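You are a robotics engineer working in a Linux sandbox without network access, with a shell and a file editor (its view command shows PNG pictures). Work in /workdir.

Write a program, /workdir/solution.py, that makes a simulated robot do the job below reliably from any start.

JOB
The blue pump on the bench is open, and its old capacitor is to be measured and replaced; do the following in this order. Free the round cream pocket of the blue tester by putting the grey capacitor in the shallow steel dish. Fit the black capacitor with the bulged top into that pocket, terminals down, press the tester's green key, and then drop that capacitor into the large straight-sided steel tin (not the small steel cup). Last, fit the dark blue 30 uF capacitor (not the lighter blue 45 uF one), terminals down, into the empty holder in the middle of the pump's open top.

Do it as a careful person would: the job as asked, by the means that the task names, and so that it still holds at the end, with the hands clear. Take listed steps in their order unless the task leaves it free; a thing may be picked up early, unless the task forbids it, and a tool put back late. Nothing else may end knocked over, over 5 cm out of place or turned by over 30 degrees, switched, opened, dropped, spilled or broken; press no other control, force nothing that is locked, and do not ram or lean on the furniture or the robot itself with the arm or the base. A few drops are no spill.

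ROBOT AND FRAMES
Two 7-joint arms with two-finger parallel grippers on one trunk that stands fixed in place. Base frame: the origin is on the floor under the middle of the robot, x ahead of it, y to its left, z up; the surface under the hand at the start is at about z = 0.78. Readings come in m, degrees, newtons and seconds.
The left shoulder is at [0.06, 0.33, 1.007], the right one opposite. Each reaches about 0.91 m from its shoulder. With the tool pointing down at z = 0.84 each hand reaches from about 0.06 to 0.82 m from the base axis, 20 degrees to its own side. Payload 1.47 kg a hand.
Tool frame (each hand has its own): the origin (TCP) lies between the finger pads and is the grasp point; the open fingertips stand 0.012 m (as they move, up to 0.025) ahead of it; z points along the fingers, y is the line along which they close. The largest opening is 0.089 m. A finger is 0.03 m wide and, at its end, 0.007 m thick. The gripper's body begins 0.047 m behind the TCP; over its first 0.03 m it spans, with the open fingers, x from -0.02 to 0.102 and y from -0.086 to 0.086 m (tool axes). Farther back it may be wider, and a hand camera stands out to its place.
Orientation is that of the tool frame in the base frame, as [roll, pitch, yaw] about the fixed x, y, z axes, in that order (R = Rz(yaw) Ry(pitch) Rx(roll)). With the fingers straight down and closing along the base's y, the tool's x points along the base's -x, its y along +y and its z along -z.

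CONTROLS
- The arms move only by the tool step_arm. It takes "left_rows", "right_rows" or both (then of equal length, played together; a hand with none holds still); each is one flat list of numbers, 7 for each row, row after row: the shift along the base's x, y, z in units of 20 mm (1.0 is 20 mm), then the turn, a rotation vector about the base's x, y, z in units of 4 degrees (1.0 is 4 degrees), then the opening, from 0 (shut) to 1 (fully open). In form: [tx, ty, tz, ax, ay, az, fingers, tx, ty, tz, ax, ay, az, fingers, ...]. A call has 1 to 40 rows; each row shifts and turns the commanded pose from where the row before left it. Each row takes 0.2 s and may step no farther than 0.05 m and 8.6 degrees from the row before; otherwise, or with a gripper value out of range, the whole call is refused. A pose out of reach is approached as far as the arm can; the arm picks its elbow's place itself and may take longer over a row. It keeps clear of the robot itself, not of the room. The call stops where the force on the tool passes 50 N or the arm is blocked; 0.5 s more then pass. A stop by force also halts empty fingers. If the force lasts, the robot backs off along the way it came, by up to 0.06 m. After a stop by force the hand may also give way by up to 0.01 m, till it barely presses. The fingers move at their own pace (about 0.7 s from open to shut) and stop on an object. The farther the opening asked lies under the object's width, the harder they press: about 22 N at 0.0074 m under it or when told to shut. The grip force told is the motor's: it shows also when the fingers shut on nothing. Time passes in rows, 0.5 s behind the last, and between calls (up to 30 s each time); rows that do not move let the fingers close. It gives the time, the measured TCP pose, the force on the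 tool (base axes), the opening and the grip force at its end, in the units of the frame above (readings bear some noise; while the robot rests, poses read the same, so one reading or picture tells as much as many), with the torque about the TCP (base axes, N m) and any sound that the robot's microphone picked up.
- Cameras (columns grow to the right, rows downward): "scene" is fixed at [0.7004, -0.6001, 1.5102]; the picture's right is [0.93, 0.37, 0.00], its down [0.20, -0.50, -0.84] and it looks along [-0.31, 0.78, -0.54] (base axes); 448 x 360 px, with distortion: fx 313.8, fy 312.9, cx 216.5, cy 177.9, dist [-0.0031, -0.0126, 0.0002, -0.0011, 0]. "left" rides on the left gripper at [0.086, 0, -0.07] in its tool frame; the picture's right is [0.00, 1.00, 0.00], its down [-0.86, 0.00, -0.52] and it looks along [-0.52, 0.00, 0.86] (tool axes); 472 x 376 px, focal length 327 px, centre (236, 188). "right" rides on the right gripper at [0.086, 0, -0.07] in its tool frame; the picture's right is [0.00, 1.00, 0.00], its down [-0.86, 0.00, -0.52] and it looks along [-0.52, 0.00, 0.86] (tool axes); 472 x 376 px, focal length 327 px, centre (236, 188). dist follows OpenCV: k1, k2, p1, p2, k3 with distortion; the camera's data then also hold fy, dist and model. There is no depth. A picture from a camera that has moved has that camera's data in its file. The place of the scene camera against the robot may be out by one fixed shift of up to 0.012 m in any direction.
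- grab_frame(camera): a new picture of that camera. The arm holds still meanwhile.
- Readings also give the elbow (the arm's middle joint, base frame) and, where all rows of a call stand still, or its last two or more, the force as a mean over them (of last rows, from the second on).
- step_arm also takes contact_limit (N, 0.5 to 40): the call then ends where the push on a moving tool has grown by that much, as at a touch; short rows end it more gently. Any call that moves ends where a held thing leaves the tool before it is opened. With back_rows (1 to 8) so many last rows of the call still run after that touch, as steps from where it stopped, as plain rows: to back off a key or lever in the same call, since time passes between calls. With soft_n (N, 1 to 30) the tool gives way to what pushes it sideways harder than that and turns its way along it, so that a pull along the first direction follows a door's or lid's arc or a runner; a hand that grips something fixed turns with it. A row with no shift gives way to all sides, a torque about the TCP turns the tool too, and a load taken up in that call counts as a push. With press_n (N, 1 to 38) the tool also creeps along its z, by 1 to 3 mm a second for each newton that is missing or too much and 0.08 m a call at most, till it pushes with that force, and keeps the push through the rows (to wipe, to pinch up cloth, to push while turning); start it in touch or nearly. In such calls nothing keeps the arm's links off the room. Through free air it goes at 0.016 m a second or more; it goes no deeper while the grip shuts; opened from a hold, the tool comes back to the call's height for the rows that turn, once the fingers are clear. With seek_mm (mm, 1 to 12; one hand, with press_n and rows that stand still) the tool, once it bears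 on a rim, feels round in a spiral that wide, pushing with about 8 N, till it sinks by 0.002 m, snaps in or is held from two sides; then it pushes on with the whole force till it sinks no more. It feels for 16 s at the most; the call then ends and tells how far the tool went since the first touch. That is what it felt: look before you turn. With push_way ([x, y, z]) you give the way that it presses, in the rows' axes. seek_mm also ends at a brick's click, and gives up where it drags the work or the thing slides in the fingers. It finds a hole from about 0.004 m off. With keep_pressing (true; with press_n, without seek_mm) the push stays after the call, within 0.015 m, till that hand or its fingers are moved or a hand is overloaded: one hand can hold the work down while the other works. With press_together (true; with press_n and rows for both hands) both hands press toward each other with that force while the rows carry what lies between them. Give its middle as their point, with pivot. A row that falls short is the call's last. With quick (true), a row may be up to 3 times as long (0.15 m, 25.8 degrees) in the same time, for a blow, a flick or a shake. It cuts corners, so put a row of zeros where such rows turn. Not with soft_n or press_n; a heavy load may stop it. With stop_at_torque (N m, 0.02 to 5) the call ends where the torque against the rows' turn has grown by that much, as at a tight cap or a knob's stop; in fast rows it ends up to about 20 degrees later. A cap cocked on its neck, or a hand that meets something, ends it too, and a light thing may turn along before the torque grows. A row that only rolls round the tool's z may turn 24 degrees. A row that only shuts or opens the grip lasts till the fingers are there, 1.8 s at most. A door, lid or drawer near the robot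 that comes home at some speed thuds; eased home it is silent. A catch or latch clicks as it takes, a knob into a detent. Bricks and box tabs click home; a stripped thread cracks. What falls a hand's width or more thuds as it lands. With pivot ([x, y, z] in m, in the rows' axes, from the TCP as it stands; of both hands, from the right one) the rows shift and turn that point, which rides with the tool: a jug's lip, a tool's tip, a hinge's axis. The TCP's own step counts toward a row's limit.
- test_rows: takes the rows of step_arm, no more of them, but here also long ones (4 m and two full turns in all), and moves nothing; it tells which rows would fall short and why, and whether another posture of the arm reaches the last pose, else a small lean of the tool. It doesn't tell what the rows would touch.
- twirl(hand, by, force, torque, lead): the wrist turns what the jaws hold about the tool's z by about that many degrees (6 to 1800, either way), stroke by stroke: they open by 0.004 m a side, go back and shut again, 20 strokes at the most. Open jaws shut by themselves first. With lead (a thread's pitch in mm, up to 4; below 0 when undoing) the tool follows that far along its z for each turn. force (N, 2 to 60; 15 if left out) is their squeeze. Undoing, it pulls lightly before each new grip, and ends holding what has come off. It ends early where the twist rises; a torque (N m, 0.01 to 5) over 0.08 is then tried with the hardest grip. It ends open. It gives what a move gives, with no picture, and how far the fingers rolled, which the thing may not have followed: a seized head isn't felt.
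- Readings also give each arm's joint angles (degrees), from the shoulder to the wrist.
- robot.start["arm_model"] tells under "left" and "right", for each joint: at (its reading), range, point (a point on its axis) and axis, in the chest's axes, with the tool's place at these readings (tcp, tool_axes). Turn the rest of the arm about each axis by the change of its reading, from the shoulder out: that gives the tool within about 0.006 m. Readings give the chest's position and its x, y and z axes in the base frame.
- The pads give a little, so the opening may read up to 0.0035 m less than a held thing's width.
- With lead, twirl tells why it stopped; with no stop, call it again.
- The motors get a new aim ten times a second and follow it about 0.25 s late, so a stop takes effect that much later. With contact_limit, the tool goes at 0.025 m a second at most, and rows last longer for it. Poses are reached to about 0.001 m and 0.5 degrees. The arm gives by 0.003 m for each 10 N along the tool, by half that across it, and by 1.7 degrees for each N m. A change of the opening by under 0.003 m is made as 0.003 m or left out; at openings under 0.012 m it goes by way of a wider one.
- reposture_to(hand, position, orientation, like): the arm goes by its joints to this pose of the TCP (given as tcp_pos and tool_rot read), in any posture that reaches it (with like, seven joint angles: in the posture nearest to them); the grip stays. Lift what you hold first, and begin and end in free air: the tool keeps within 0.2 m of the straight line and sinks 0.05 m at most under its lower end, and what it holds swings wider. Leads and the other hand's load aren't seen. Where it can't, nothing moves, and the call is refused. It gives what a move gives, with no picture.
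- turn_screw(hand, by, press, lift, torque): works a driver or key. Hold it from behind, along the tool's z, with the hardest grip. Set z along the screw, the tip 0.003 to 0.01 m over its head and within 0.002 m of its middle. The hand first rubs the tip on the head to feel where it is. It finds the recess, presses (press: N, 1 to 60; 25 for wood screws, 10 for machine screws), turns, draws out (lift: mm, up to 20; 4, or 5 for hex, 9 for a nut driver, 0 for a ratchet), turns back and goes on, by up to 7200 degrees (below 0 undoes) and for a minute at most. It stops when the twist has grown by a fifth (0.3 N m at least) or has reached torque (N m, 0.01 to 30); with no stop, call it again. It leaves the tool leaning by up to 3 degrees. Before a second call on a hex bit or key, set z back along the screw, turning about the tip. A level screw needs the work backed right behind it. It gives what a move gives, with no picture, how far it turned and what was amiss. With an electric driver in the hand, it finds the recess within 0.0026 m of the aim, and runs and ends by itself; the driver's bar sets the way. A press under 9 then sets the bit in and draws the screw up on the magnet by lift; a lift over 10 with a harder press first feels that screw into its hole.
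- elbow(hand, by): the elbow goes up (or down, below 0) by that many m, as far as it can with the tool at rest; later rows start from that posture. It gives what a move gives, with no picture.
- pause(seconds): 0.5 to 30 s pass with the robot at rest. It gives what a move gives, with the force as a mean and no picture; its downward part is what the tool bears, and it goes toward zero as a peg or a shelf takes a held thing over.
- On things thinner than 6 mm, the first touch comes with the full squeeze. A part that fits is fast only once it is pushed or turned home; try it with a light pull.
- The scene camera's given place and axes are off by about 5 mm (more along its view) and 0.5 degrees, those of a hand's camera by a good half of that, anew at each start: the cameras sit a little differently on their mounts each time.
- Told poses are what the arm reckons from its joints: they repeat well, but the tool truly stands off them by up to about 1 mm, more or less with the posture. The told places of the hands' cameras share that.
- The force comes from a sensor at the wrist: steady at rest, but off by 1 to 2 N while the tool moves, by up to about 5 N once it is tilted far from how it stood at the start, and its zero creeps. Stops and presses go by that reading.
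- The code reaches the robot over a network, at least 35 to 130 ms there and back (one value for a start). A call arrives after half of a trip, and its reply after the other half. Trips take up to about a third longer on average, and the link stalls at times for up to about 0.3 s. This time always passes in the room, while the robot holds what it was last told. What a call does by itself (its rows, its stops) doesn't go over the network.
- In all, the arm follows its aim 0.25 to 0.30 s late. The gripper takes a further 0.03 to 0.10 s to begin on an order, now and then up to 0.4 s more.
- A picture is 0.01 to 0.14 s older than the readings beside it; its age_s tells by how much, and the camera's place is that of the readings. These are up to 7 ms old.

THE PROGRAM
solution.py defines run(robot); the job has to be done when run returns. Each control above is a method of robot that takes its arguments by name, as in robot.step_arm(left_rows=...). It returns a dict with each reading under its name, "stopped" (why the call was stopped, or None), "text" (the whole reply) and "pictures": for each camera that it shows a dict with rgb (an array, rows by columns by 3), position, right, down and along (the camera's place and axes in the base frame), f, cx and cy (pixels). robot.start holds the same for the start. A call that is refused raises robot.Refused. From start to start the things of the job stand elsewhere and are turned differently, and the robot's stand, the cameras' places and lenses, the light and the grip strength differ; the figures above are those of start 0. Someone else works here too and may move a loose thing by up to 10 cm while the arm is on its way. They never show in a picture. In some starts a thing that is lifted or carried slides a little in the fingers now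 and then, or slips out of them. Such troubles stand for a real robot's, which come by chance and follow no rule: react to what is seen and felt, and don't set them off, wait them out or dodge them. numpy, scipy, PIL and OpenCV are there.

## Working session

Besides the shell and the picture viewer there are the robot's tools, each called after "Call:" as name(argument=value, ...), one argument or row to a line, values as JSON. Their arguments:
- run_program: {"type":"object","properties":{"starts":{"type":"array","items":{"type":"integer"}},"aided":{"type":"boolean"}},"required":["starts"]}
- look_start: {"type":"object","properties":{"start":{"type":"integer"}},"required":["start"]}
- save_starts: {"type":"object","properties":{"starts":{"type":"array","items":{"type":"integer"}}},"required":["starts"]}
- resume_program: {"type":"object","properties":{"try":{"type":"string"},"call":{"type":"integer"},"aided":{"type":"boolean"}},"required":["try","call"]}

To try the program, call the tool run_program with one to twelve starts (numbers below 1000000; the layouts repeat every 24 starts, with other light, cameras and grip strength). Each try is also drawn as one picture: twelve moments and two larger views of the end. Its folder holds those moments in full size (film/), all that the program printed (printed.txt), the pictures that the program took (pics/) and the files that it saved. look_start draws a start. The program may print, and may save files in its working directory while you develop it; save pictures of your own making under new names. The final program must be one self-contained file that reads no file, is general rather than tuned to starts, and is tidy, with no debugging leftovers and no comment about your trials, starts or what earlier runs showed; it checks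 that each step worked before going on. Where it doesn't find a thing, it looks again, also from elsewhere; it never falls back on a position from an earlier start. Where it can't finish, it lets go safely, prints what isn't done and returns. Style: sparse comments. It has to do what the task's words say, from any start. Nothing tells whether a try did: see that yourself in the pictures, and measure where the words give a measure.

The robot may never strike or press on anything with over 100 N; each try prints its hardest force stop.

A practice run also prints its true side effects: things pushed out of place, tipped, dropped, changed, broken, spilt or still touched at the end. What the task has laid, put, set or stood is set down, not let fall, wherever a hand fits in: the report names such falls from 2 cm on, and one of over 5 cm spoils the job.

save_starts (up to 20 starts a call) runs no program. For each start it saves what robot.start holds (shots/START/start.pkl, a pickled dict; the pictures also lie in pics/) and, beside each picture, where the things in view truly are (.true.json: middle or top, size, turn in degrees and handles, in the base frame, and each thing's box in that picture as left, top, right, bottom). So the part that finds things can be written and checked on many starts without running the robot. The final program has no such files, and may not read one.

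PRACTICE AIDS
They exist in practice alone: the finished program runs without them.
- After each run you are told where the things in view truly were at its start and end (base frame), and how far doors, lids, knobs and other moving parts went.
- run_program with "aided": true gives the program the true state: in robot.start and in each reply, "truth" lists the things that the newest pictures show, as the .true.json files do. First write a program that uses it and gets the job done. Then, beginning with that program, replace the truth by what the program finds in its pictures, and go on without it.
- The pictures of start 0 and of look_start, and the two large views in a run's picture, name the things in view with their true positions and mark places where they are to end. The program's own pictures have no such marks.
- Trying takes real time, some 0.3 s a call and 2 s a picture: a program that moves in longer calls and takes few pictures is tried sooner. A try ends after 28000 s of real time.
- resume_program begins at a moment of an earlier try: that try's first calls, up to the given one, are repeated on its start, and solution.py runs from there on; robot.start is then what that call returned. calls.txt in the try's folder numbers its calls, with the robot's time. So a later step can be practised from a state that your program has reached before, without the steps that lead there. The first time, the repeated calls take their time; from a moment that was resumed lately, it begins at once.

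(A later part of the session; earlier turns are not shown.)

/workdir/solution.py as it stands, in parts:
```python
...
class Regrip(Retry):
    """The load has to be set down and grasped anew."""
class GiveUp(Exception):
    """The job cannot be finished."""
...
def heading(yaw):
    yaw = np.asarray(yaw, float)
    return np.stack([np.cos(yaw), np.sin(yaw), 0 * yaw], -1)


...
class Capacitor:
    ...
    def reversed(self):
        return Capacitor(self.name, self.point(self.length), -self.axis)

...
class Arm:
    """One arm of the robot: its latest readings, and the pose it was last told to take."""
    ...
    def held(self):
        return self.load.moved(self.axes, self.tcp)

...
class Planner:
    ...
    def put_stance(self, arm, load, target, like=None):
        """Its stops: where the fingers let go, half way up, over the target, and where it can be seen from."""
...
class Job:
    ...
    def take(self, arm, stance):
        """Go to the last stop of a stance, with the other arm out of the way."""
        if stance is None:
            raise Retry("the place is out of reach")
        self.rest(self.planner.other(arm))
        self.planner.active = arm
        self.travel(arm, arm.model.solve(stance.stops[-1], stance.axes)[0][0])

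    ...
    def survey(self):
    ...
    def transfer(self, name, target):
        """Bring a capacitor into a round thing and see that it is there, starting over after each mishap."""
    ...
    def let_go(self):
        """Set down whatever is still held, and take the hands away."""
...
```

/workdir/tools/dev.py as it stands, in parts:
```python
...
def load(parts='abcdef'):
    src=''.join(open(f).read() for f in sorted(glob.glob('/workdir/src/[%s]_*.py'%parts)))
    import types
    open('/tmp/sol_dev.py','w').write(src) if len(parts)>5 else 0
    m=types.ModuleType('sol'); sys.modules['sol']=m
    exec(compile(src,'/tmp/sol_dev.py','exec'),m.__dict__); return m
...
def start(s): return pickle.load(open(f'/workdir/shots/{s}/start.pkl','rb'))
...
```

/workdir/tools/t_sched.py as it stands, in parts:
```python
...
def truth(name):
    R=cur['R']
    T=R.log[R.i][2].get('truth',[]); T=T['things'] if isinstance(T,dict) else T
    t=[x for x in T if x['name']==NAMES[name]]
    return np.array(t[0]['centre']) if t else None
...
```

View /workdir/runs/029_start96/film.png

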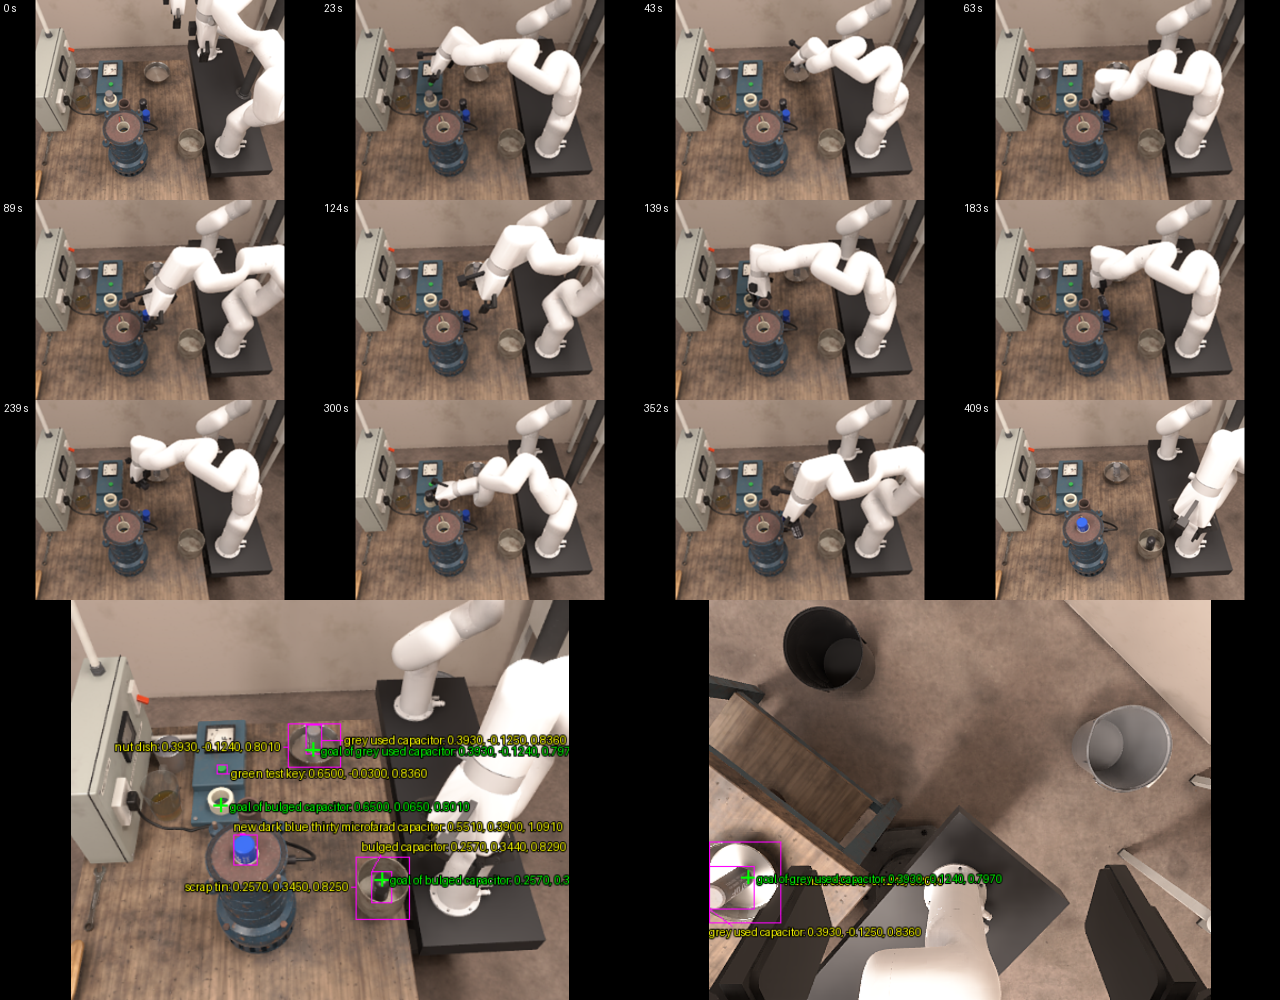

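```bash
cd /workdir; ls runs/029_start96 runs/029_start96/pics | head -30; sed -n '30,34p' runs/029_start96/calls.txt | cut -c1-250
```

```text
runs/029_start96:
calls.txt
film
film.png
pics
printed.txt
solution.py

runs/029_start96/pics:
000_left.json
000_left.png
000_right.json
000_right.png
000_scene.json
000_scene.png
007_left.json
007_left.png
010_left.json
010_left.png
012_left.json
012_left.png
016_left.json
016_left.png
018_left.json
018_left.png
023_left.json
023_left.png
026_left.json
026_left.png
033_left.json
30 59.0 s reposture_to
31 59.1 s grab_frame
32 60.1 s step_arm
33 63.1 s step_arm
34 63.1 s grab_frame
```

Call:
run_program(
  starts=[108,109,110,111,112,113,114,115,116,117,118,119],
)

```text
start 108: the program ran to its end; ended at 185 s after 116 calls; force stops 0; side effects: none; picture: runs/030_start108/film.png
truly, at the start (base frame, m): grey used capacitor middle [0.7, -0.085, 0.843], turned -90.0 degrees; nut dish middle [0.564, -0.266, 0.801], turned 76.0 degrees; bulged capacitor middle [0.495, -0.017, 0.825], turned -126.0 degrees; pocket of the capacitor tester top [0.7, -0.085, 0.801], turned -90.0 degrees; green test key middle [0.7, -0.18, 0.836], slid to -0.0 (shut 0.0, open 0.004); scrap tin middle [0.356, 0.154, 0.825], turned 144.0 degrees; new dark blue thirty microfarad capacitor middle [0.395, 0.004, 0.822], turned 1.0 degrees; blue submersible pump middle [0.598, 0.201, 0.947], turned -90.0 degrees; blue pump cord middle [0.646, 0.091, 0.923]
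truly, at the end (base frame, m): grey used capacitor middle [0.566, -0.267, 0.836], turned -140.0 degrees; nut dish middle [0.564, -0.266, 0.801], turned 76.0 degrees; bulged capacitor middle [0.37, 0.173, 0.832], turned -74.0 degrees; pocket of the capacitor tester top [0.7, -0.085, 0.801], turned -90.0 degrees; green test key middle [0.7, -0.18, 0.836], slid to -0.0 (shut 0.0, open 0.004); scrap tin middle [0.357, 0.155, 0.825], turned 144.0 degrees; new dark blue thirty microfarad capacitor middle [0.6, 0.24, 1.091], turned 36.0 degrees
truly, parts that move: green test key slides from 0 (shut) to 4 (open) mm: -0 at the start, -0 to 4 on the way, -0 at the end; blue pump impeller turns from 0 (shut) to 360 (open) degrees: 0 at the start, 0 to 0 on the way, 0 at the end
The job is done.

start 109: the program ran to its end; ended at 277 s after 148 calls; force stops 0; side effects: none; picture: runs/030_start109/film.png
truly, at the start (base frame, m): grey used capacitor middle [0.75, -0.435, 0.843], turned -90.0 degrees; nut dish middle [0.539, -0.625, 0.801], turned -83.0 degrees; bulged capacitor middle [0.448, -0.504, 0.825], turned 11.0 degrees; pocket of the capacitor tester top [0.75, -0.435, 0.801], turned -90.0 degrees; green test key middle [0.75, -0.53, 0.836], slid to -0.0 (shut 0.0, open 0.004); scrap tin middle [0.369, -0.214, 0.825], turned 64.0 degrees; new dark blue thirty microfarad capacitor middle [0.555, -0.333, 0.822], turned -96.0 degrees; blue pump capacitor holder top [0.65, -0.11, 1.049], turned -90.0 degrees
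truly, at the end (base frame, m): grey used capacitor middle [0.538, -0.626, 0.836], turned -107.0 degrees; nut dish middle [0.539, -0.625, 0.801], turned -83.0 degrees; bulged capacitor middle [0.368, -0.215, 0.829], turned 38.0 degrees; pocket of the capacitor tester top [0.75, -0.435, 0.801], turned -90.0 degrees; green test key middle [0.75, -0.53, 0.836], slid to -0.0 (shut 0.0, open 0.004); scrap tin middle [0.369, -0.214, 0.825], turned 64.0 degrees; new dark blue thirty microfarad capacitor middle [0.651, -0.11, 1.091], turned -114.0 degrees; blue pump capacitor holder top [0.65, -0.11, 1.049], turned -90.0 degrees
truly, parts that move: green test key slides from 0 (shut) to 4 (open) mm: -0 at the start, -0 to 4 on the way, -0 at the end; blue pump impeller turns from 0 (shut) to 360 (open) degrees: 0 at the start, 0 to 0 on the way, 0 at the end; right bench drawer slides from 0 (shut) to 330 (open) mm: 0 at the start, 0 to 0 on the way, 0 at the end
the blue capacitor slipped out of the fingers
The job is done.

start 110: the program ran to its end; ended at 274 s after 151 calls; force stops 0; side effects: none; picture: runs/030_start110/film.png
truly, at the start (base frame, m): grey used capacitor middle [0.65, -0.035, 0.843], turned -90.0 degrees; nut dish middle [0.51, -0.229, 0.801], turned 176.0 degrees; bulged capacitor middle [0.516, -0.106, 0.825], turned 83.0 degrees; pocket of the capacitor tester top [0.65, -0.035, 0.801], turned -90.0 degrees; green test key middle [0.65, -0.13, 0.836], slid to -0.0 (shut 0.0, open 0.004); scrap tin middle [0.295, 0.17, 0.825], turned -9.0 degrees; new dark blue thirty microfarad capacitor middle [0.368, 0.03, 0.822], turned -116.0 degrees; blue pump capacitor holder top [0.55, 0.29, 1.049], turned -90.0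 degrees; blue submersible pump middle [0.548, 0.251, 0.947], turned -90.0 degrees; blue pump cord middle [0.598, 0.139, 0.921]
truly, at the end (base frame, m): grey used capacitor middle [0.51, -0.229, 0.836], turned -141.0 degrees; nut dish middle [0.51, -0.229, 0.801], turned 176.0 degrees; bulged capacitor middle [0.313, 0.183, 0.832], turned 162.0 degrees; pocket of the capacitor tester top [0.65, -0.035, 0.801], turned -90.0 degrees; green test key middle [0.65, -0.13, 0.836], slid to -0.0 (shut 0.0, open 0.004); scrap tin middle [0.296, 0.171, 0.825], turned -9.0 degrees; new dark blue thirty microfarad capacitor middle [0.55, 0.29, 1.091], turned -75.0 degrees; blue pump capacitor holder top [0.55, 0.29, 1.049], turned -90.0 degrees
truly, parts that move: green test key slides from 0 (shut) to 4 (open) mm: -0 at the start, -0 to 4 on the way, -0 at the end; orange breaker lever turns from -32 (shut) to 32 (open) degrees: -32 at the start, -32 to -32 on the way, -32 at the end; blue pump impeller turns from 0 (shut) to 360 (open) degrees: 0 at the start, 0 to 0 on the way, 0 at the end
the black capacitor slipped out of the fingers
the black capacitor slipped out of the fingers
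The job is done.

start 111: the program ran to its end; ended at 431 s after 199 calls; force stops 0; side effects: none; picture: runs/030_start111/film.png
truly, at the start (base frame, m): grey used capacitor middle [0.7, -0.235, 0.843], turned -90.0 degrees; nut dish middle [0.454, -0.471, 0.801], turned 150.0 degrees; bulged capacitor middle [0.579, -0.306, 0.825], turned -77.0 degrees; pocket of the capacitor tester top [0.7, -0.235, 0.801], turned -90.0 degrees; green test key middle [0.7, -0.33, 0.836], slid to -0.0 (shut 0.0, open 0.004); scrap tin middle [0.379, 0.026, 0.825], turned -144.0 degrees; new dark blue thirty microfarad capacitor middle [0.478, -0.22, 0.822], turned 62.0 degrees; blue submersible pump middle [0.598, 0.051, 0.947], turned -90.0 degrees; blue pump cord middle [0.646, -0.059, 0.923]
truly, at the end (base frame, m): grey used capacitor middle [0.454, -0.472, 0.836], turned -124.0 degrees; nut dish middle [0.454, -0.471, 0.801], turned 150.0 degrees; bulged capacitor middle [0.379, 0.026, 0.829], turned -32.0 degrees; pocket of the capacitor tester top [0.7, -0.235, 0.801], turned -90.0 degrees; green test key middle [0.7, -0.33, 0.836], slid to -0.0 (shut 0.0, open 0.004); scrap tin middle [0.379, 0.026, 0.825], turned -144.0 degrees; new dark blue thirty microfarad capacitor middle [0.601, 0.091, 1.091], turned 48.0 degrees
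truly, parts that move: green test key slides from 0 (shut) to 4 (open) mm: -0 at the start, -0 to 3.4 on the way, -0 at the end; orange breaker lever turns from -32 (shut) to 32 (open) degrees: -32 at the start, -32 to -32 on the way, -32 at the end; blue pump impeller turns from 0 (shut) to 360 (open) degrees: 0 at the start, 0 to 0 on the way, 0 at the end
the black capacitor slipped out of the fingers
the blue capacitor slipped out of the fingers
the blue capacitor slipped out of the fingers
the blue capacitor slipped out of the fingers
The job is done.

start 112: the program ran to its end; ended at 207 s after 125 calls; force stops 0; side effects: none; picture: runs/030_start112/film.png
truly, at the start (base frame, m): grey used capacitor middle [0.515, -0.7, 0.843], turned 180.0 degrees; nut dish middle [0.344, -0.483, 0.801], turned 59.0 degrees; bulged capacitor middle [0.489, -0.619, 0.825], turned 133.0 degrees; pocket of the capacitor tester top [0.515, -0.7, 0.801], turned 180.0 degrees; green test key middle [0.42, -0.7, 0.836], slid to -0.0 (shut 0.0, open 0.004); scrap tin middle [0.743, -0.326, 0.825], turned 87.0 degrees; new dark blue thirty microfarad capacitor middle [0.543, -0.382, 0.822], turned -110.0 degrees
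truly, at the end (base frame, m): grey used capacitor middle [0.344, -0.484, 0.836], turned -179.0 degrees; nut dish middle [0.344, -0.483, 0.801], turned 59.0 degrees; bulged capacitor middle [0.762, -0.339, 0.832], turned -99.0 degrees; pocket of the capacitor tester top [0.515, -0.7, 0.801], turned 180.0 degrees; green test key middle [0.42, -0.7, 0.836], slid to -0.0 (shut 0.0, open 0.004); scrap tin middle [0.743, -0.326, 0.825], turned 87.0 degrees; new dark blue thirty microfarad capacitor middle [0.839, -0.6, 1.091], turned -117.0 degrees
truly, parts that move: green test key slides from 0 (shut) to 4 (open) mm: -0 at the start, -0 to 4 on the way, -0 at the end; orange breaker lever turns from -32 (shut) to 32 (open) degrees: -32 at the start, -32 to -32 on the way, -32 at the end; right bench drawer slides from 0 (shut) to 330 (open) mm: 0 at the start, 0 to 0 on the way, 0 at the end; blue pump impeller turns from 0 (shut) to 360 (open) degrees: 0 at the start, 0 to 0 on the way, 0 at the end
The job is done.

start 113: the program ran to its end; ended at 188 s after 117 calls; force stops 0; side effects: none; picture: runs/030_start113/film.png
truly, at the start (base frame, m): grey used capacitor middle [0.7, 0.015, 0.843], turned -90.0 degrees; nut dish middle [0.562, -0.18, 0.801], turned 29.0 degrees; bulged capacitor middle [0.513, 0.076, 0.825], turned -104.0 degrees; pocket of the capacitor tester top [0.7, 0.015, 0.801], turned -90.0 degrees; green test key middle [0.7, -0.08, 0.836], slid to -0.0 (shut 0.0, open 0.004); scrap tin middle [0.356, 0.328, 0.825], turned -63.0 degrees; new dark blue thirty microfarad capacitor middle [0.376, 0.095, 0.822], turned 158.0 degrees; blue pump cord middle [0.646, 0.191, 0.923]; blue submersible pump middle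 [0.598, 0.301, 0.947], turned -90.0 degrees
truly, at the end (base frame, m): grey used capacitor middle [0.562, -0.18, 0.836], turned -135.0 degrees; nut dish middle [0.562, -0.18, 0.801], turned 29.0 degrees; bulged capacitor middle [0.37, 0.347, 0.832], turned -34.0 degrees; pocket of the capacitor tester top [0.7, 0.015, 0.801], turned -90.0 degrees; green test key middle [0.7, -0.08, 0.836], slid to -0.0 (shut 0.0, open 0.004); scrap tin middle [0.357, 0.329, 0.825], turned -63.0 degrees; new dark blue thirty microfarad capacitor middle [0.602, 0.34, 1.091], turned -171.0 degrees
truly, parts that move: green test key slides from 0 (shut) to 4 (open) mm: -0 at the start, -0 to 3.6 on the way, -0 at the end; orange breaker lever turns from -32 (shut) to 32 (open) degrees: -32 at the start, -32 to -32 on the way, -32 at the end; blue pump impeller turns from 0 (shut) to 360 (open) degrees: 0 at the start, 0 to 0 on the way, 0 at the end
The job is done.

start 114: the program ran to its end; ended at 218 s after 135 calls; force stops 0; side effects: none; picture: runs/030_start114/film.png
truly, at the start (base frame, m): grey used capacitor middle [0.65, -0.035, 0.843], turned -90.0 degrees; nut dish middle [0.499, -0.249, 0.801], turned 69.0 degrees; bulged capacitor middle [0.508, -0.029, 0.825], turned 103.0 degrees; pocket of the capacitor tester top [0.65, -0.035, 0.801], turned -90.0 degrees; green test key middle [0.65, -0.13, 0.836], slid to -0.0 (shut 0.0, open 0.004); scrap tin middle [0.348, 0.181, 0.825], turned -37.0 degrees; new dark blue thirty microfarad capacitor middle [0.421, 0.025, 0.822], turned 107.0 degrees; blue pump capacitor holder top [0.55, 0.29, 1.049], turned -90.0 degrees; blue pump cord middle [0.598, 0.139, 0.921]; blue submersible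 pump middle [0.548, 0.251, 0.947], turned -90.0 degrees
truly, at the end (base frame, m): grey used capacitor middle [0.499, -0.25, 0.836], turned -139.0 degrees; nut dish middle [0.499, -0.249, 0.801], turned 69.0 degrees; bulged capacitor middle [0.356, 0.176, 0.829], turned -165.0 degrees; pocket of the capacitor tester top [0.65, -0.035, 0.801], turned -90.0 degrees; green test key middle [0.65, -0.13, 0.836], slid to -0.0 (shut 0.0, open 0.004); scrap tin middle [0.348, 0.181, 0.825], turned -37.0 degrees; new dark blue thirty microfarad capacitor middle [0.55, 0.29, 1.091], turned 145.0 degrees
truly, parts that move: green test key slides from 0 (shut) to 4 (open) mm: -0 at the start, -0 to 3.9 on the way, -0 at the end; orange breaker lever turns from -32 (shut) to 32 (open) degrees: -32 at the start, -32 to -32 on the way, -32 at the end; blue pump impeller turns from 0 (shut) to 360 (open) degrees: 0 at the start, 0 to 0 on the way, 0 at the end
the blue capacitor slipped out of the fingers
The job is done.

start 115: the program ran to its end; ended at 180 s after 113 calls; force stops 0; side effects: none; picture: runs/030_start115/film.png
truly, at the start (base frame, m): grey used capacitor middle [0.7, -0.135, 0.843], turned -90.0 degrees; nut dish middle [0.505, -0.353, 0.801], turned -68.0 degrees; bulged capacitor middle [0.537, -0.168, 0.825], turned -125.0 degrees; pocket of the capacitor tester top [0.7, -0.135, 0.801], turned -90.0 degrees; green test key middle [0.7, -0.23, 0.836], slid to -0.0 (shut 0.0, open 0.004); scrap tin middle [0.335, 0.099, 0.825], turned 2.0 degrees; new dark blue thirty microfarad capacitor middle [0.395, -0.072, 0.822], turned 97.0 degrees; blue pump capacitor holder top [0.6, 0.19, 1.049], turned -90.0 degrees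; blue submersible pump middle [0.598, 0.151, 0.947], turned -90.0 degrees; blue pump cord middle [0.646, 0.041, 0.923]
truly, at the end (base frame, m): grey used capacitor middle [0.505, -0.353, 0.836], turned -108.0 degrees; nut dish middle [0.505, -0.353, 0.801], turned -68.0 degrees; bulged capacitor middle [0.336, 0.099, 0.829], turned -77.0 degrees; pocket of the capacitor tester top [0.7, -0.135, 0.801], turned -90.0 degrees; green test key middle [0.7, -0.23, 0.836], slid to -0.0 (shut 0.0, open 0.004); scrap tin middle [0.335, 0.099, 0.825], turned 2.0 degrees; new dark blue thirty microfarad capacitor middle [0.599, 0.19, 1.091], turned 128.0 degrees; blue pump capacitor holder top [0.6, 0.19, 1.049], turned -90.0 degrees
truly, parts that move: green test key slides from 0 (shut) to 4 (open) mm: -0 at the start, -0 to 3.4 on the way, -0 at the end; orange breaker lever turns from -32 (shut) to 32 (open) degrees: -32 at the start, -32 to -32 on the way, -32 at the end; blue pump impeller turns from 0 (shut) to 360 (open) degrees: 0 at the start, 0 to 0 on the way, 0 at the end
The job is done.

start 116: the program ran to its end; ended at 251 s after 151 calls; force stops 0; side effects: none; picture: runs/030_start116/film.png
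truly, at the start (base frame, m): grey used capacitor middle [0.7, -0.285, 0.843], turned -90.0 degrees; nut dish middle [0.497, -0.44, 0.801], turned 58.0 degrees; bulged capacitor middle [0.578, -0.288, 0.825], turned -31.0 degrees; pocket of the capacitor tester top [0.7, -0.285, 0.801], turned -90.0 degrees; green test key middle [0.7, -0.38, 0.836], slid to -0.0 (shut 0.0, open 0.004); scrap tin middle [0.312, -0.039, 0.825], turned -144.0 degrees; new dark blue thirty microfarad capacitor middle [0.456, -0.076, 0.822], turned -101.0 degrees; blue submersible pump middle [0.598, 0.001, 0.947], turned -90.0 degrees
truly, at the end (base frame, m): grey used capacitor middle [0.497, -0.44, 0.836], turned -105.0 degrees; nut dish middle [0.497, -0.44, 0.801], turned 58.0 degrees; bulged capacitor middle [0.313, -0.042, 0.829], turned 18.0 degrees; pocket of the capacitor tester top [0.7, -0.285, 0.801], turned -90.0 degrees; green test key middle [0.7, -0.38, 0.836], slid to -0.0 (shut 0.0, open 0.004); scrap tin middle [0.312, -0.039, 0.825], turned -144.0 degrees; new dark blue thirty microfarad capacitor middle [0.599, 0.039, 1.091], turned -102.0 degrees
truly, parts that move: green test key slides from 0 (shut) to 4 (open) mm: -0 at the start, -0 to 3.9 on the way, -0 at the end; orange breaker lever turns from -32 (shut) to 32 (open) degrees: -32 at the start, -32 to -32 on the way, -32 at the end; right bench drawer slides from 0 (shut) to 330 (open) mm: 0 at the start, 0 to 0 on the way, 0 at the end
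the grey capacitor slipped out of the fingers
the blue capacitor slipped out of the fingers
The job is done.

start 117: the program ran to its end; ended at 258 s after 158 calls; force stops 0; side effects: none; picture: runs/030_start117/film.png
truly, at the start (base frame, m): grey used capacitor middle [0.718, -0.555, 0.843], turned -135.0 degrees; nut dish middle [0.342, -0.474, 0.801], turned 1.0 degrees; bulged capacitor middle [0.484, -0.376, 0.825], turned -63.0 degrees; pocket of the capacitor tester top [0.718, -0.555, 0.801], turned -135.0 degrees; green test key middle [0.651, -0.622, 0.836], slid to -0.0 (shut 0.0, open 0.004); scrap tin middle [0.651, -0.113, 0.825], turned -58.0 degrees; new dark blue thirty microfarad capacitor middle [0.531, -0.291, 0.822], turned -80.0 degrees; blue pump capacitor holder top [0.877, -0.254, 1.049], turned -135.0 degrees
truly, at the end (base frame, m): grey used capacitor middle [0.343, -0.475, 0.836], turned -71.0 degrees; nut dish middle [0.342, -0.474, 0.801], turned 1.0 degrees; bulged capacitor middle [0.673, -0.12, 0.832], turned -64.0 degrees; pocket of the capacitor tester top [0.718, -0.555, 0.801], turned -135.0 degrees; green test key middle [0.651, -0.622, 0.836], slid to -0.0 (shut 0.0, open 0.004); scrap tin middle [0.652, -0.113, 0.825], turned -58.0 degrees; new dark blue thirty microfarad capacitor middle [0.876, -0.254, 1.091], turned -59.0 degrees; blue pump capacitor holder top [0.877, -0.254, 1.049], turned -135.0 degrees
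truly, parts that move: green test key slides from 0 (shut) to 4 (open) mm: -0 at the start, -0 to 3.7 on the way, -0 at the end; orange breaker lever turns from -32 (shut) to 32 (open) degrees: -32 at the start, -32 to -32 on the way, -32 at the end; blue pump impeller turns from 0 (shut) to 360 (open) degrees: 0 at the start, 0 to 0 on the way, 0 at the end
The job is done.

start 118: the program ran to its end; ended at 187 s after 115 calls; force stops 0; side effects: none; picture: runs/030_start118/film.png
truly, at the start (base frame, m): grey used capacitor middle [0.8, 0.215, 0.843], turned -90.0 degrees; nut dish middle [0.634, -0.029, 0.801], turned -27.0 degrees; bulged capacitor middle [0.645, 0.136, 0.825], turned 173.0 degrees; pocket of the capacitor tester top [0.8, 0.215, 0.801], turned -90.0 degrees; green test key middle [0.8, 0.12, 0.836], slid to -0.0 (shut 0.0, open 0.004); scrap tin middle [0.497, 0.484, 0.825], turned -105.0 degrees; new dark blue thirty microfarad capacitor middle [0.604, 0.282, 0.822], turned -59.0 degrees
truly, at the end (base frame, m): grey used capacitor middle [0.634, -0.03, 0.836], turned -107.0 degrees; nut dish middle [0.634, -0.029, 0.801], turned -27.0 degrees; bulged capacitor middle [0.503, 0.487, 0.829], turned -141.0 degrees; pocket of the capacitor tester top [0.8, 0.215, 0.801], turned -90.0 degrees; green test key middle [0.8, 0.12, 0.836], slid to -0.0 (shut 0.0, open 0.004); scrap tin middle [0.497, 0.484, 0.825], turned -105.0 degrees; new dark blue thirty microfarad capacitor middle [0.7, 0.54, 1.091], turned -56.0 degrees
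truly, parts that move: green test key slides from 0 (shut) to 4 (open) mm: -0 at the start, -0 to 3.7 on the way, -0 at the end; orange breaker lever turns from -32 (shut) to 32 (open) degrees: -32 at the start, -32 to -32 on the way, -32 at the end; blue pump impeller turns from 0 (shut) to 360 (open) degrees: 0 at the start, 0 to 0 on the way, 0 at the end; right bench drawer slides from 0 (shut) to 330 (open) mm: 0 at the start, 0 to 0 on the way, 0 at the end
The job is done.

start 119: the program ran to its end; ended at 189 s after 117 calls; force stops 0; side effects: none; picture: runs/030_start119/film.png
truly, at the start (base frame, m): grey used capacitor middle [0.7, -0.085, 0.843], turned -90.0 degrees; nut dish middle [0.493, -0.266, 0.801], turned -159.0 degrees; bulged capacitor middle [0.422, -0.037, 0.825], turned -120.0 degrees; pocket of the capacitor tester top [0.7, -0.085, 0.801], turned -90.0 degrees; green test key middle [0.7, -0.18, 0.836], slid to -0.0 (shut 0.0, open 0.004); scrap tin middle [0.351, 0.163, 0.825], turned 161.0 degrees; new dark blue thirty microfarad capacitor middle [0.508, 0.031, 0.822], turned -24.0 degrees; blue pump capacitor holder top [0.6, 0.24, 1.049], turned -90.0 degrees
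truly, at the end (base frame, m): grey used capacitor middle [0.493, -0.267, 0.836], turned -144.0 degrees; nut dish middle [0.493, -0.266, 0.801], turned -159.0 degrees; bulged capacitor middle [0.352, 0.163, 0.829], turned -93.0 degrees; pocket of the capacitor tester top [0.7, -0.085, 0.801], turned -90.0 degrees; green test key middle [0.7, -0.18, 0.836], slid to -0.0 (shut 0.0, open 0.004); scrap tin middle [0.351, 0.163, 0.825], turned 161.0 degrees; new dark blue thirty microfarad capacitor middle [0.6, 0.239, 1.091], turned -22.0 degrees
truly, parts that move: green test key slides from 0 (shut) to 4 (open) mm: -0 at the start, -0 to 3.7 on the way, -0 at the end; blue pump impeller turns from 0 (shut) to 360 (open) degrees: 0 at the start, 0 to 0 on the way, 0 at the end; right bench drawer slides from 0 (shut) to 330 (open) mm: 0 at the start, 0 to 0 on the way, 0 at the end
The job is done.
```

```bash
cd /workdir; cat > tools/ends.py <<'E'
"""crops round the holder (last picture) and the pocket (last picture with black in it before the key) for each try"""
import sys,glob,json,cv2,numpy as np
sys.path.insert(0,'tools'); from dev import truth
def crop(png,point):
    j=json.load(open(png[:-3]+'json')); im=cv2.imread(png)
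    d=np.array(point)-j['position']; z=d@j['along']
    if z<.05: return None
    u,v=j['f']*(d@j['right'])/z+j['cx'],j['f']*(d@j['down'])/z+j['cy']
    if not(20<u<452 and 20<v<356): return None
    h=j['f']*.06/z; M=np.array([[50/h,0,50-50/h*u],[0,50/h,50-50/h*v]])
    return cv2.warpAffine(im,M,(100,100)),z
out=[]
for d in sys.argv[1:]:
    s=int(d.split('start')[1]); P=truth(s%24); pics=sorted(p for p in glob.glob(d+'/pics/*.png') if 'scene' not in p)
    a=crop(pics[-1],[*P['holder'],1.12]); a=a[0] if a else np.zeros((100,100,3),np.uint8)
    b=np.zeros((100,100,3),np.uint8); best=9
    for p in pics:
        j=json.load(open(p[:-3]+'json')); k=np.array([*P['key'],.842])-j['position']
        off=np.linalg.norm(np.cross(k,j['along'])); c=crop(p,[*P['pocket'],.86])
        if c and off<.012 and np.linalg.norm(k)<.4: b=c[0]
    t=np.hstack([b,a]); cv2.putText(t,str(s),(2,14),0,.5,(0,0,255),2); out.append(cv2.copyMakeBorder(t,2,2,3,3,0))
while len(out)%6: out.append(0*out[0])
cv2.imwrite('v/a1.png',np.vstack([np.hstack(out[i:i+6]) for i in range(0,len(out),6)]))
E
python tools/ends.py runs/029_start* runs/030_start*
```

```text
(no output)
```

View /workdir/v/a1.png

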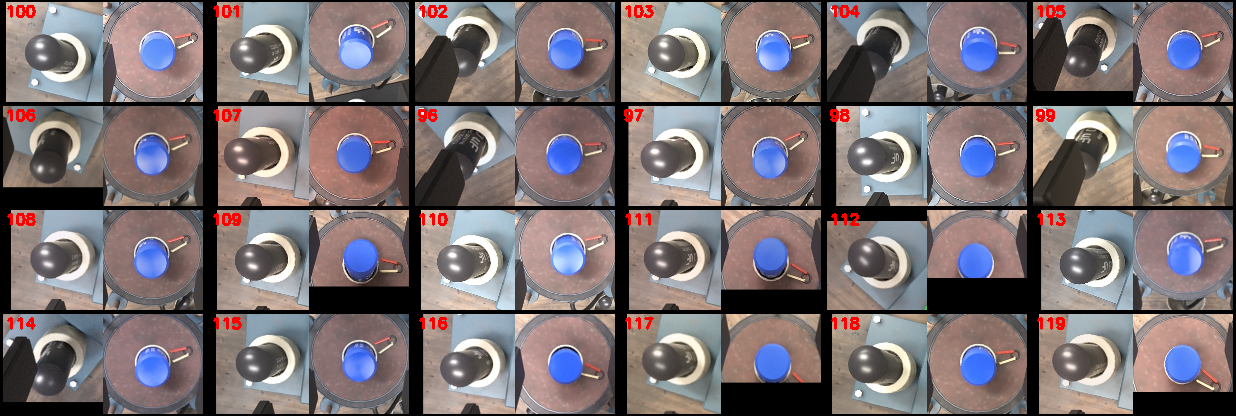

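```bash
cd /workdir; cp solution.py v/final_029.py; cat > tools/inject4.py <<'E'

_order=Arm.order
_state={'rng':None,'done':False,'mode':None,'n':0}
def _inj(self,control,tcp,axes,may_stop=False,**kw):
    rng=_state['rng']; mode=_state['mode']
    if self.load and not _state['done'] and (mode==0 and self.held.foot[2]>.86 or mode==2 and 'contact_limit' in kw and self.held.foot[2]>1):
        _state['done']=True
        w=heading(rng.uniform(0,6.28))*(.8 if mode==0 else 0)
        row=[float(v) for v in w]+[0,0,0]; back=[-v for v in row]
        self.robot.step_arm(**{self.hand+'_rows':(row+[.6])*3+(back+[0])*3+[0]*7}); self.robot.step_arm(**{self.hand+'_rows':[0]*7})
        print('INJECTED',self.held.foot.round(3))
    return _order(self,control,tcp,axes,may_stop,**kw)
Arm.order=_inj
_band=banded_end_first
def banded_end_first(views,cap):
    cap=_band(views,cap)
    if _state['n']==0:
        _state['n']=1; print('WRONG END'); return cap.reversed()
    return cap
_top=terminals_on_top
def terminals_on_top(view,cap):
    r=_top(view,cap)
    if r: print('BRASS SEEN')
    return r
_put=Job.put
def _p(self,arm,target):
    if _state['mode']==1 and _state['n']<2:
        _state['n']+=1
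        self.take(arm,self.planner.put_stance(arm,arm.load,target,arm.axes))
        raise Regrip('FORCED '+target)
    if _state['mode']==3: raise GiveUp('FORCED')
    return _put(self,arm,target)
Job.put=_p
def _work(self):
    _state['rng']=np.random.default_rng(int(self.robot.start['pictures']['left']['rgb'].sum()))
    try:
        self.survey()
        b=self.bench.capacitors['blue'].foot
        _state['mode']=m={(42,-3):1,(57,37):1,(52,13):2,(40,3):3}.get((round(b[0]*100),round(b[1]*100)),0)
        if abs(b[0]-.524)<.003 and abs(b[1]-.125)<.003: _state['mode']=m=2
        print('MODE',m)
        self.transfer(*(('grey','dish') if m==1 and b[1]>0 else ('blue','holder'))); print('OK')
    except GiveUp as why:
        print('GIVEUP',why); _state['mode']=4
    self.let_go()
Job.work=_work
E
cat src/[a-f]_*.py tools/inject4.py tools/logger.py > solution.py
```

```text
(no output)
```

Call:
run_program(
  starts=[1,2,4,5,6,7,9,11],
  aided=true,
)

```text
start 1: the program ran to its end; ended at 75 s after 33 calls; force stops 0; side effects: none; picture: runs/031_start1/film.png
truly, at the start (base frame, m): grey used capacitor middle [0.65, -0.135, 0.843], turned -90.0 degrees; nut dish middle [0.323, -0.287, 0.801], turned 3.0 degrees; bulged capacitor middle [0.475, -0.119, 0.825], turned 122.0 degrees; pocket of the capacitor tester top [0.65, -0.135, 0.801], turned -90.0 degrees; green test key middle [0.65, -0.23, 0.836], slid to -0.0 (shut 0.0, open 0.004); scrap tin middle [0.293, 0.092, 0.825], turned 159.0 degrees; new dark blue thirty microfarad capacitor middle [0.424, -0.029, 0.822], turned -119.0 degrees; blue submersible pump middle [0.548, 0.151, 0.947], turned -90.0 degrees; blue pump cord middle [0.596, 0.041, 0.923]
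truly, at the end (base frame, m): grey used capacitor middle [0.65, -0.135, 0.843], turned -90.0 degrees; nut dish middle [0.323, -0.287, 0.801], turned 3.0 degrees; bulged capacitor middle [0.475, -0.119, 0.825], turned 122.0 degrees; green test key middle [0.65, -0.23, 0.836], slid to -0.0 (shut 0.0, open 0.004); scrap tin middle [0.293, 0.092, 0.825], turned 159.0 degrees; new dark blue thirty microfarad capacitor middle [0.424, -0.029, 0.822], turned -119.0 degrees; blue submersible pump middle [0.548, 0.151, 0.947], turned -90.0 degrees; blue pump cord middle [0.596, 0.041, 0.923]
truly, parts that move: green test key slides from 0 (shut) to 4 (open) mm: -0 at the start, -0 to -0 on the way, -0 at the end
MODE 1
FORCED holder
FORCED spot
solution.py:371: RuntimeWarning: invalid value encountered in arccos
  tilt = np.arccos(-tools[:, 2, 2])
  r = _umath_linalg.det(a, signature=signature)
Traceback (most recent call last):
  File "solution.py", line 1634, in run
    try: _run(L)
         ~~~~^^^
  File "solution.py", line 1557, in run
    Job(robot).work()
    ~~~~~~~~~~~~~~~^^
  File "solution.py", line 1599, in _work
    self.transfer(*(('grey','dish') if m==1 and b[1]>0 else ('blue','holder'))); print('OK')
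    ~~~~~~~~~~~~~^^^^^^^^^^^^^^^^^^^^^^^^^^^^^^^^^^^^^^^^^^^^^^^^^^^^^^^^^^^^^^
  File "solution.py", line 1470, in transfer
    self.pick(plan)
    ~~~~~~~~~^^^^^^
  File "solution.py", line 1350, in pick
    view = self.look_at(cap.point(0.06), 0.28, stance.axes, [arm])
  File "solution.py", line 1209, in look_at
    self.take(arm, stance)
    ~~~~~~~~~^^^^^^^^^^^^^
  File "solution.py", line 1201, in take
    self.travel(arm, arm.model.solve(stance.stops[-1], stance.axes)[0][0])
    ~~~~~~~~~~~^^^^^^^^^^^^^^^^^^^^^^^^^^^^^^^^^^^^^^^^^^^^^^^^^^^^^^^^^^^
  File "solution.py", line 1173, in travel
    stops = arm.model.route(arm.q, goal, obstacles, arm.opening, arm.load)
  File "solution.py", line 382, in route
    stops, reached = self.solve(np.array(spots), np.array(axes))
                     ~~~~~~~~~~^^^^^^^^^^^^^^^^^^^^^^^^^^^^^^^^^
  File "solution.py", line 321, in solve
    turn = Rotation.from_matrix(axes @ tool.transpose(0, 2, 1)).as_rotvec()
           ~~~~~~~~~~~~~~~~~~~~^^^^^^^^^^^^^^^^^^^^^^^^^^^^^^^^
  File "scipy/spatial/transform/_rotation.pyx", line 1159, in scipy.spatial.transform._rotation.Rotation.from_matrix
numpy.linalg.LinAlgError: SVD did not converge

start 2: the program ran to its end; ended at 111 s after 53 calls; force stops 0; side effects: none; picture: runs/031_start2/film.png
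truly, at the start (base frame, m): grey used capacitor middle [0.8, 0.215, 0.843], turned -90.0 degrees; nut dish middle [0.501, 0.011, 0.801], turned -99.0 degrees; bulged capacitor middle [0.501, 0.179, 0.825], turned 90.0 degrees; pocket of the capacitor tester top [0.8, 0.215, 0.801], turned -90.0 degrees; green test key middle [0.8, 0.12, 0.836], slid to -0.0 (shut 0.0, open 0.004); scrap tin middle [0.437, 0.508, 0.825], turned -55.0 degrees; new dark blue thirty microfarad capacitor middle [0.571, 0.372, 0.822], turned 90.0 degrees; blue pump capacitor holder top [0.7, 0.54, 1.049], turned -90.0 degrees
truly, at the end (base frame, m): grey used capacitor middle [0.501, 0.01, 0.836], turned -150.0 degrees; nut dish middle [0.501, 0.011, 0.801], turned -99.0 degrees; bulged capacitor middle [0.501, 0.179, 0.825], turned 90.0 degrees; pocket of the capacitor tester top [0.8, 0.215, 0.801], turned -90.0 degrees; green test key middle [0.8, 0.12, 0.836], slid to -0.0 (shut 0.0, open 0.004); scrap tin middle [0.437, 0.508, 0.825], turned -55.0 degrees; new dark blue thirty microfarad capacitor middle [0.571, 0.372, 0.822], turned 90.0 degrees; blue pump capacitor holder top [0.7, 0.54, 1.049], turned -90.0 degrees
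truly, parts that move: green test key slides from 0 (shut) to 4 (open) mm: -0 at the start, -0 to -0 on the way, -0 at the end; blue pump impeller turns from 0 (shut) to 360 (open) degrees: 0 at the start, 0 to 0 on the way, 0 at the end
MODE 1
FORCED dish
FORCED spot
OK

start 4: the program ran to its end; ended at 102 s after 54 calls; force stops 0; side effects: none; picture: runs/031_start4/film.png
truly, at the start (base frame, m): grey used capacitor middle [0.85, -0.035, 0.843], turned -90.0 degrees; nut dish middle [0.524, -0.199, 0.801], turned 116.0 degrees; bulged capacitor middle [0.633, -0.024, 0.825], turned 35.0 degrees; pocket of the capacitor tester top [0.85, -0.035, 0.801], turned -90.0 degrees; green test key middle [0.85, -0.13, 0.836], slid to -0.0 (shut 0.0, open 0.004); scrap tin middle [0.464, 0.341, 0.825], turned 167.0 degrees; new dark blue thirty microfarad capacitor middle [0.524, 0.125, 0.822], turned 65.0 degrees
truly, at the end (base frame, m): grey used capacitor middle [0.85, -0.035, 0.843], turned -90.0 degrees; nut dish middle [0.524, -0.199, 0.801], turned 116.0 degrees; bulged capacitor middle [0.633, -0.024, 0.825], turned 35.0 degrees; pocket of the capacitor tester top [0.85, -0.035, 0.801], turned -90.0 degrees; green test key middle [0.85, -0.13, 0.836], slid to -0.0 (shut 0.0, open 0.004); scrap tin middle [0.464, 0.341, 0.825], turned 167.0 degrees; new dark blue thirty microfarad capacitor middle [0.75, 0.291, 1.091], turned 94.0 degrees
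truly, parts that move: green test key slides from 0 (shut) to 4 (open) mm: -0 at the start, -0 to -0 on the way, -0 at the end; blue pump impeller turns from 0 (shut) to 360 (open) degrees: 0 at the start, 0 to 0 on the way, 0 at the end; right bench drawer slides from 0 (shut) to 330 (open) mm: 0 at the start, 0 to 0 on the way, 0 at the end
MODE 2
INJECTED [0.75 0.29 1.13]
the blue capacitor slipped out of the fingers
OK

start 5: the program ran to its end; ended at 50 s after 26 calls; force stops 0; side effects: none; picture: runs/031_start5/film.png
truly, at the start (base frame, m): grey used capacitor middle [0.65, -0.135, 0.843], turned -90.0 degrees; nut dish middle [0.416, -0.336, 0.801], turned -87.0 degrees; bulged capacitor middle [0.431, -0.185, 0.825], turned -177.0 degrees; pocket of the capacitor tester top [0.65, -0.135, 0.801], turned -90.0 degrees; green test key middle [0.65, -0.23, 0.836], slid to -0.0 (shut 0.0, open 0.004); scrap tin middle [0.346, 0.15, 0.825], turned -52.0 degrees; new dark blue thirty microfarad capacitor middle [0.397, 0.028, 0.822], turned -109.0 degrees; blue pump capacitor holder top [0.55, 0.19, 1.049], turned -90.0 degrees; blue submersible pump middle [0.548, 0.151, 0.947], turned -90.0 degrees; blue pump cord middle [0.596, 0.041, 0.923]
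truly, at the end (base frame, m): grey used capacitor middle [0.65, -0.135, 0.843], turned -90.0 degrees; nut dish middle [0.416, -0.336, 0.801], turned -87.0 degrees; bulged capacitor middle [0.431, -0.185, 0.825], turned -177.0 degrees; pocket of the capacitor tester top [0.65, -0.135, 0.801], turned -90.0 degrees; green test key middle [0.65, -0.23, 0.836], slid to -0.0 (shut 0.0, open 0.004); scrap tin middle [0.346, 0.15, 0.825], turned -52.0 degrees; new dark blue thirty microfarad capacitor middle [0.407, 0.01, 0.822], turned -107.0 degrees; blue pump capacitor holder top [0.55, 0.19, 1.049], turned -90.0 degrees
truly, parts that move: green test key slides from 0 (shut) to 4 (open) mm: -0 at the start, -0 to -0 on the way, -0 at the end; blue pump impeller turns from 0 (shut) to 360 (open) degrees: 0 at the start, 0 to 0 on the way, 0 at the end
MODE 3
GIVEUP FORCED

start 6: the program ran to its end; ended at 173 s after 74 calls; force stops 0; side effects: none; picture: runs/031_start6/film.png
truly, at the start (base frame, m): grey used capacitor middle [0.7, 0.115, 0.843], turned -90.0 degrees; nut dish middle [0.527, -0.114, 0.801], turned 121.0 degrees; bulged capacitor middle [0.487, 0.036, 0.825], turned 174.0 degrees; pocket of the capacitor tester top [0.7, 0.115, 0.801], turned -90.0 degrees; green test key middle [0.7, 0.02, 0.836], slid to -0.0 (shut 0.0, open 0.004); scrap tin middle [0.374, 0.434, 0.825], turned -127.0 degrees; new dark blue thirty microfarad capacitor middle [0.432, 0.171, 0.822], turned 71.0 degrees; blue pump capacitor holder top [0.6, 0.44, 1.049], turned -90.0 degrees
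truly, at the end (base frame, m): grey used capacitor middle [0.7, 0.115, 0.843], turned -90.0 degrees; nut dish middle [0.527, -0.114, 0.801], turned 121.0 degrees; bulged capacitor middle [0.487, 0.036, 0.825], turned 174.0 degrees; pocket of the capacitor tester top [0.7, 0.115, 0.801], turned -90.0 degrees; green test key middle [0.7, 0.02, 0.836], slid to -0.0 (shut 0.0, open 0.004); scrap tin middle [0.374, 0.434, 0.825], turned -127.0 degrees; new dark blue thirty microfarad capacitor middle [0.6, 0.44, 1.091], turned 20.0 degrees
truly, parts that move: green test key slides from 0 (shut) to 4 (open) mm: -0 at the start, -0 to -0 on the way, -0 at the end; orange breaker lever turns from -32 (shut) to 32 (open) degrees: -32 at the start, -32 to -32 on the way, -32 at the end; blue pump impeller turns from 0 (shut) to 360 (open) degrees: 0 at the start, 0 to 0 on the way, 0 at the end
MODE 0
INJECTED [0.431 0.172 0.866]
the blue capacitor slipped out of the fingers
WRONG END
BRASS SEEN
the holder is out of reach with this grip
OK

start 7: the program ran to its end; ended at 174 s after 73 calls; force stops 0; side effects: none; picture: runs/031_start7/film.png
truly, at the start (base frame, m): grey used capacitor middle [0.75, 0.165, 0.843], turned -90.0 degrees; nut dish middle [0.517, -0.028, 0.801], turned -162.0 degrees; bulged capacitor middle [0.438, 0.156, 0.825], turned 10.0 degrees; pocket of the capacitor tester top [0.75, 0.165, 0.801], turned -90.0 degrees; green test key middle [0.75, 0.07, 0.836], slid to -0.0 (shut 0.0, open 0.004); scrap tin middle [0.374, 0.528, 0.825], turned -76.0 degrees; new dark blue thirty microfarad capacitor middle [0.478, 0.312, 0.822], turned 28.0 degrees
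truly, at the end (base frame, m): grey used capacitor middle [0.75, 0.165, 0.843], turned -90.0 degrees; nut dish middle [0.517, -0.028, 0.801], turned -162.0 degrees; bulged capacitor middle [0.438, 0.156, 0.825], turned 10.0 degrees; green test key middle [0.75, 0.07, 0.836], slid to -0.0 (shut 0.0, open 0.004); scrap tin middle [0.374, 0.528, 0.825], turned -76.0 degrees; new dark blue thirty microfarad capacitor middle [0.651, 0.49, 1.091], turned 147.0 degrees
truly, parts that move: green test key slides from 0 (shut) to 4 (open) mm: -0 at the start, -0 to -0 on the way, -0 at the end; blue pump impeller turns from 0 (shut) to 360 (open) degrees: 0 at the start, 0 to 0 on the way, 0 at the end; right bench drawer slides from 0 (shut) to 330 (open) mm: 0 at the start, 0 to 0 on the way, 0 at the end
MODE 0
INJECTED [0.479 0.312 0.866]
the blue capacitor slipped out of the fingers
WRONG END
BRASS SEEN
the holder is out of reach with this grip
OK

start 9: the program ran to its end; ended at 167 s after 71 calls; force stops 0; side effects: none; picture: runs/031_start9/film.png
truly, at the start (base frame, m): grey used capacitor middle [0.65, -0.035, 0.843], turned -90.0 degrees; nut dish middle [0.514, -0.19, 0.801], turned 89.0 degrees; bulged capacitor middle [0.514, -0.045, 0.825], turned 153.0 degrees; pocket of the capacitor tester top [0.65, -0.035, 0.801], turned -90.0 degrees; green test key middle [0.65, -0.13, 0.836], slid to -0.0 (shut 0.0, open 0.004); scrap tin middle [0.347, 0.326, 0.825], turned -168.0 degrees; new dark blue thirty microfarad capacitor middle [0.486, 0.064, 0.822], turned 35.0 degrees
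truly, at the end (base frame, m): grey used capacitor middle [0.65, -0.035, 0.843], turned -90.0 degrees; nut dish middle [0.514, -0.19, 0.801], turned 89.0 degrees; bulged capacitor middle [0.514, -0.045, 0.825], turned 153.0 degrees; pocket of the capacitor tester top [0.65, -0.035, 0.801], turned -90.0 degrees; green test key middle [0.65, -0.13, 0.836], slid to -0.0 (shut 0.0, open 0.004); scrap tin middle [0.347, 0.326, 0.825], turned -168.0 degrees; new dark blue thirty microfarad capacitor middle [0.55, 0.29, 1.091], turned 6.0 degrees
truly, parts that move: green test key slides from 0 (shut) to 4 (open) mm: -0 at the start, -0 to -0 on the way, -0 at the end; right bench drawer slides from 0 (shut) to 330 (open) mm: 0 at the start, 0 to 0 on the way, 0 at the end; orange breaker lever turns from -32 (shut) to 32 (open) degrees: -32 at the start, -32 to -32 on the way, -32 at the end; blue pump impeller turns from 0 (shut) to 360 (open) degrees: 0 at the start, 0 to 0 on the way, 0 at the end
MODE 0
INJECTED [0.486 0.064 0.868]
the blue capacitor slipped out of the fingers
WRONG END
BRASS SEEN
OK

start 11: the program ran to its end; ended at 188 s after 77 calls; force stops 0; side effects: none; picture: runs/031_start11/film.png
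truly, at the start (base frame, m): grey used capacitor middle [0.7, -0.285, 0.843], turned -90.0 degrees; nut dish middle [0.513, -0.43, 0.801], turned 0.0 degrees; bulged capacitor middle [0.454, -0.294, 0.825], turned 5.0 degrees; pocket of the capacitor tester top [0.7, -0.285, 0.801], turned -90.0 degrees; green test key middle [0.7, -0.38, 0.836], slid to -0.0 (shut 0.0, open 0.004); scrap tin middle [0.401, 0.099, 0.825], turned 40.0 degrees; new dark blue thirty microfarad capacitor middle [0.449, -0.122, 0.822], turned 75.0 degrees; blue pump capacitor holder top [0.6, 0.04, 1.049], turned -90.0 degrees; blue submersible pump middle [0.598, 0.001, 0.947], turned -90.0 degrees; blue pump cord middle [0.646, -0.109, 0.923]
truly, at the end (base frame, m): grey used capacitor middle [0.7, -0.285, 0.843], turned -90.0 degrees; nut dish middle [0.513, -0.43, 0.801], turned 0.0 degrees; bulged capacitor middle [0.454, -0.294, 0.825], turned 5.0 degrees; pocket of the capacitor tester top [0.7, -0.285, 0.801], turned -90.0 degrees; green test key middle [0.7, -0.38, 0.836], slid to -0.0 (shut 0.0, open 0.004); scrap tin middle [0.401, 0.099, 0.825], turned 40.0 degrees; new dark blue thirty microfarad capacitor middle [0.6, 0.039, 1.091], turned 11.0 degrees
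truly, parts that move: green test key slides from 0 (shut) to 4 (open) mm: -0 at the start, -0 to -0 on the way, -0 at the end; blue pump impeller turns from 0 (shut) to 360 (open) degrees: 0 at the start, 0 to 0 on the way, 0 at the end; right bench drawer slides from 0 (shut) to 330 (open) mm: 0 at the start, 0 to 0 on the way, 0 at the end
MODE 0
INJECTED [ 0.449 -0.122  0.868]
the blue capacitor slipped out of the fingers
WRONG END
BRASS SEEN
the holder is out of reach with this grip
the blue capacitor is not where it was
OK
```

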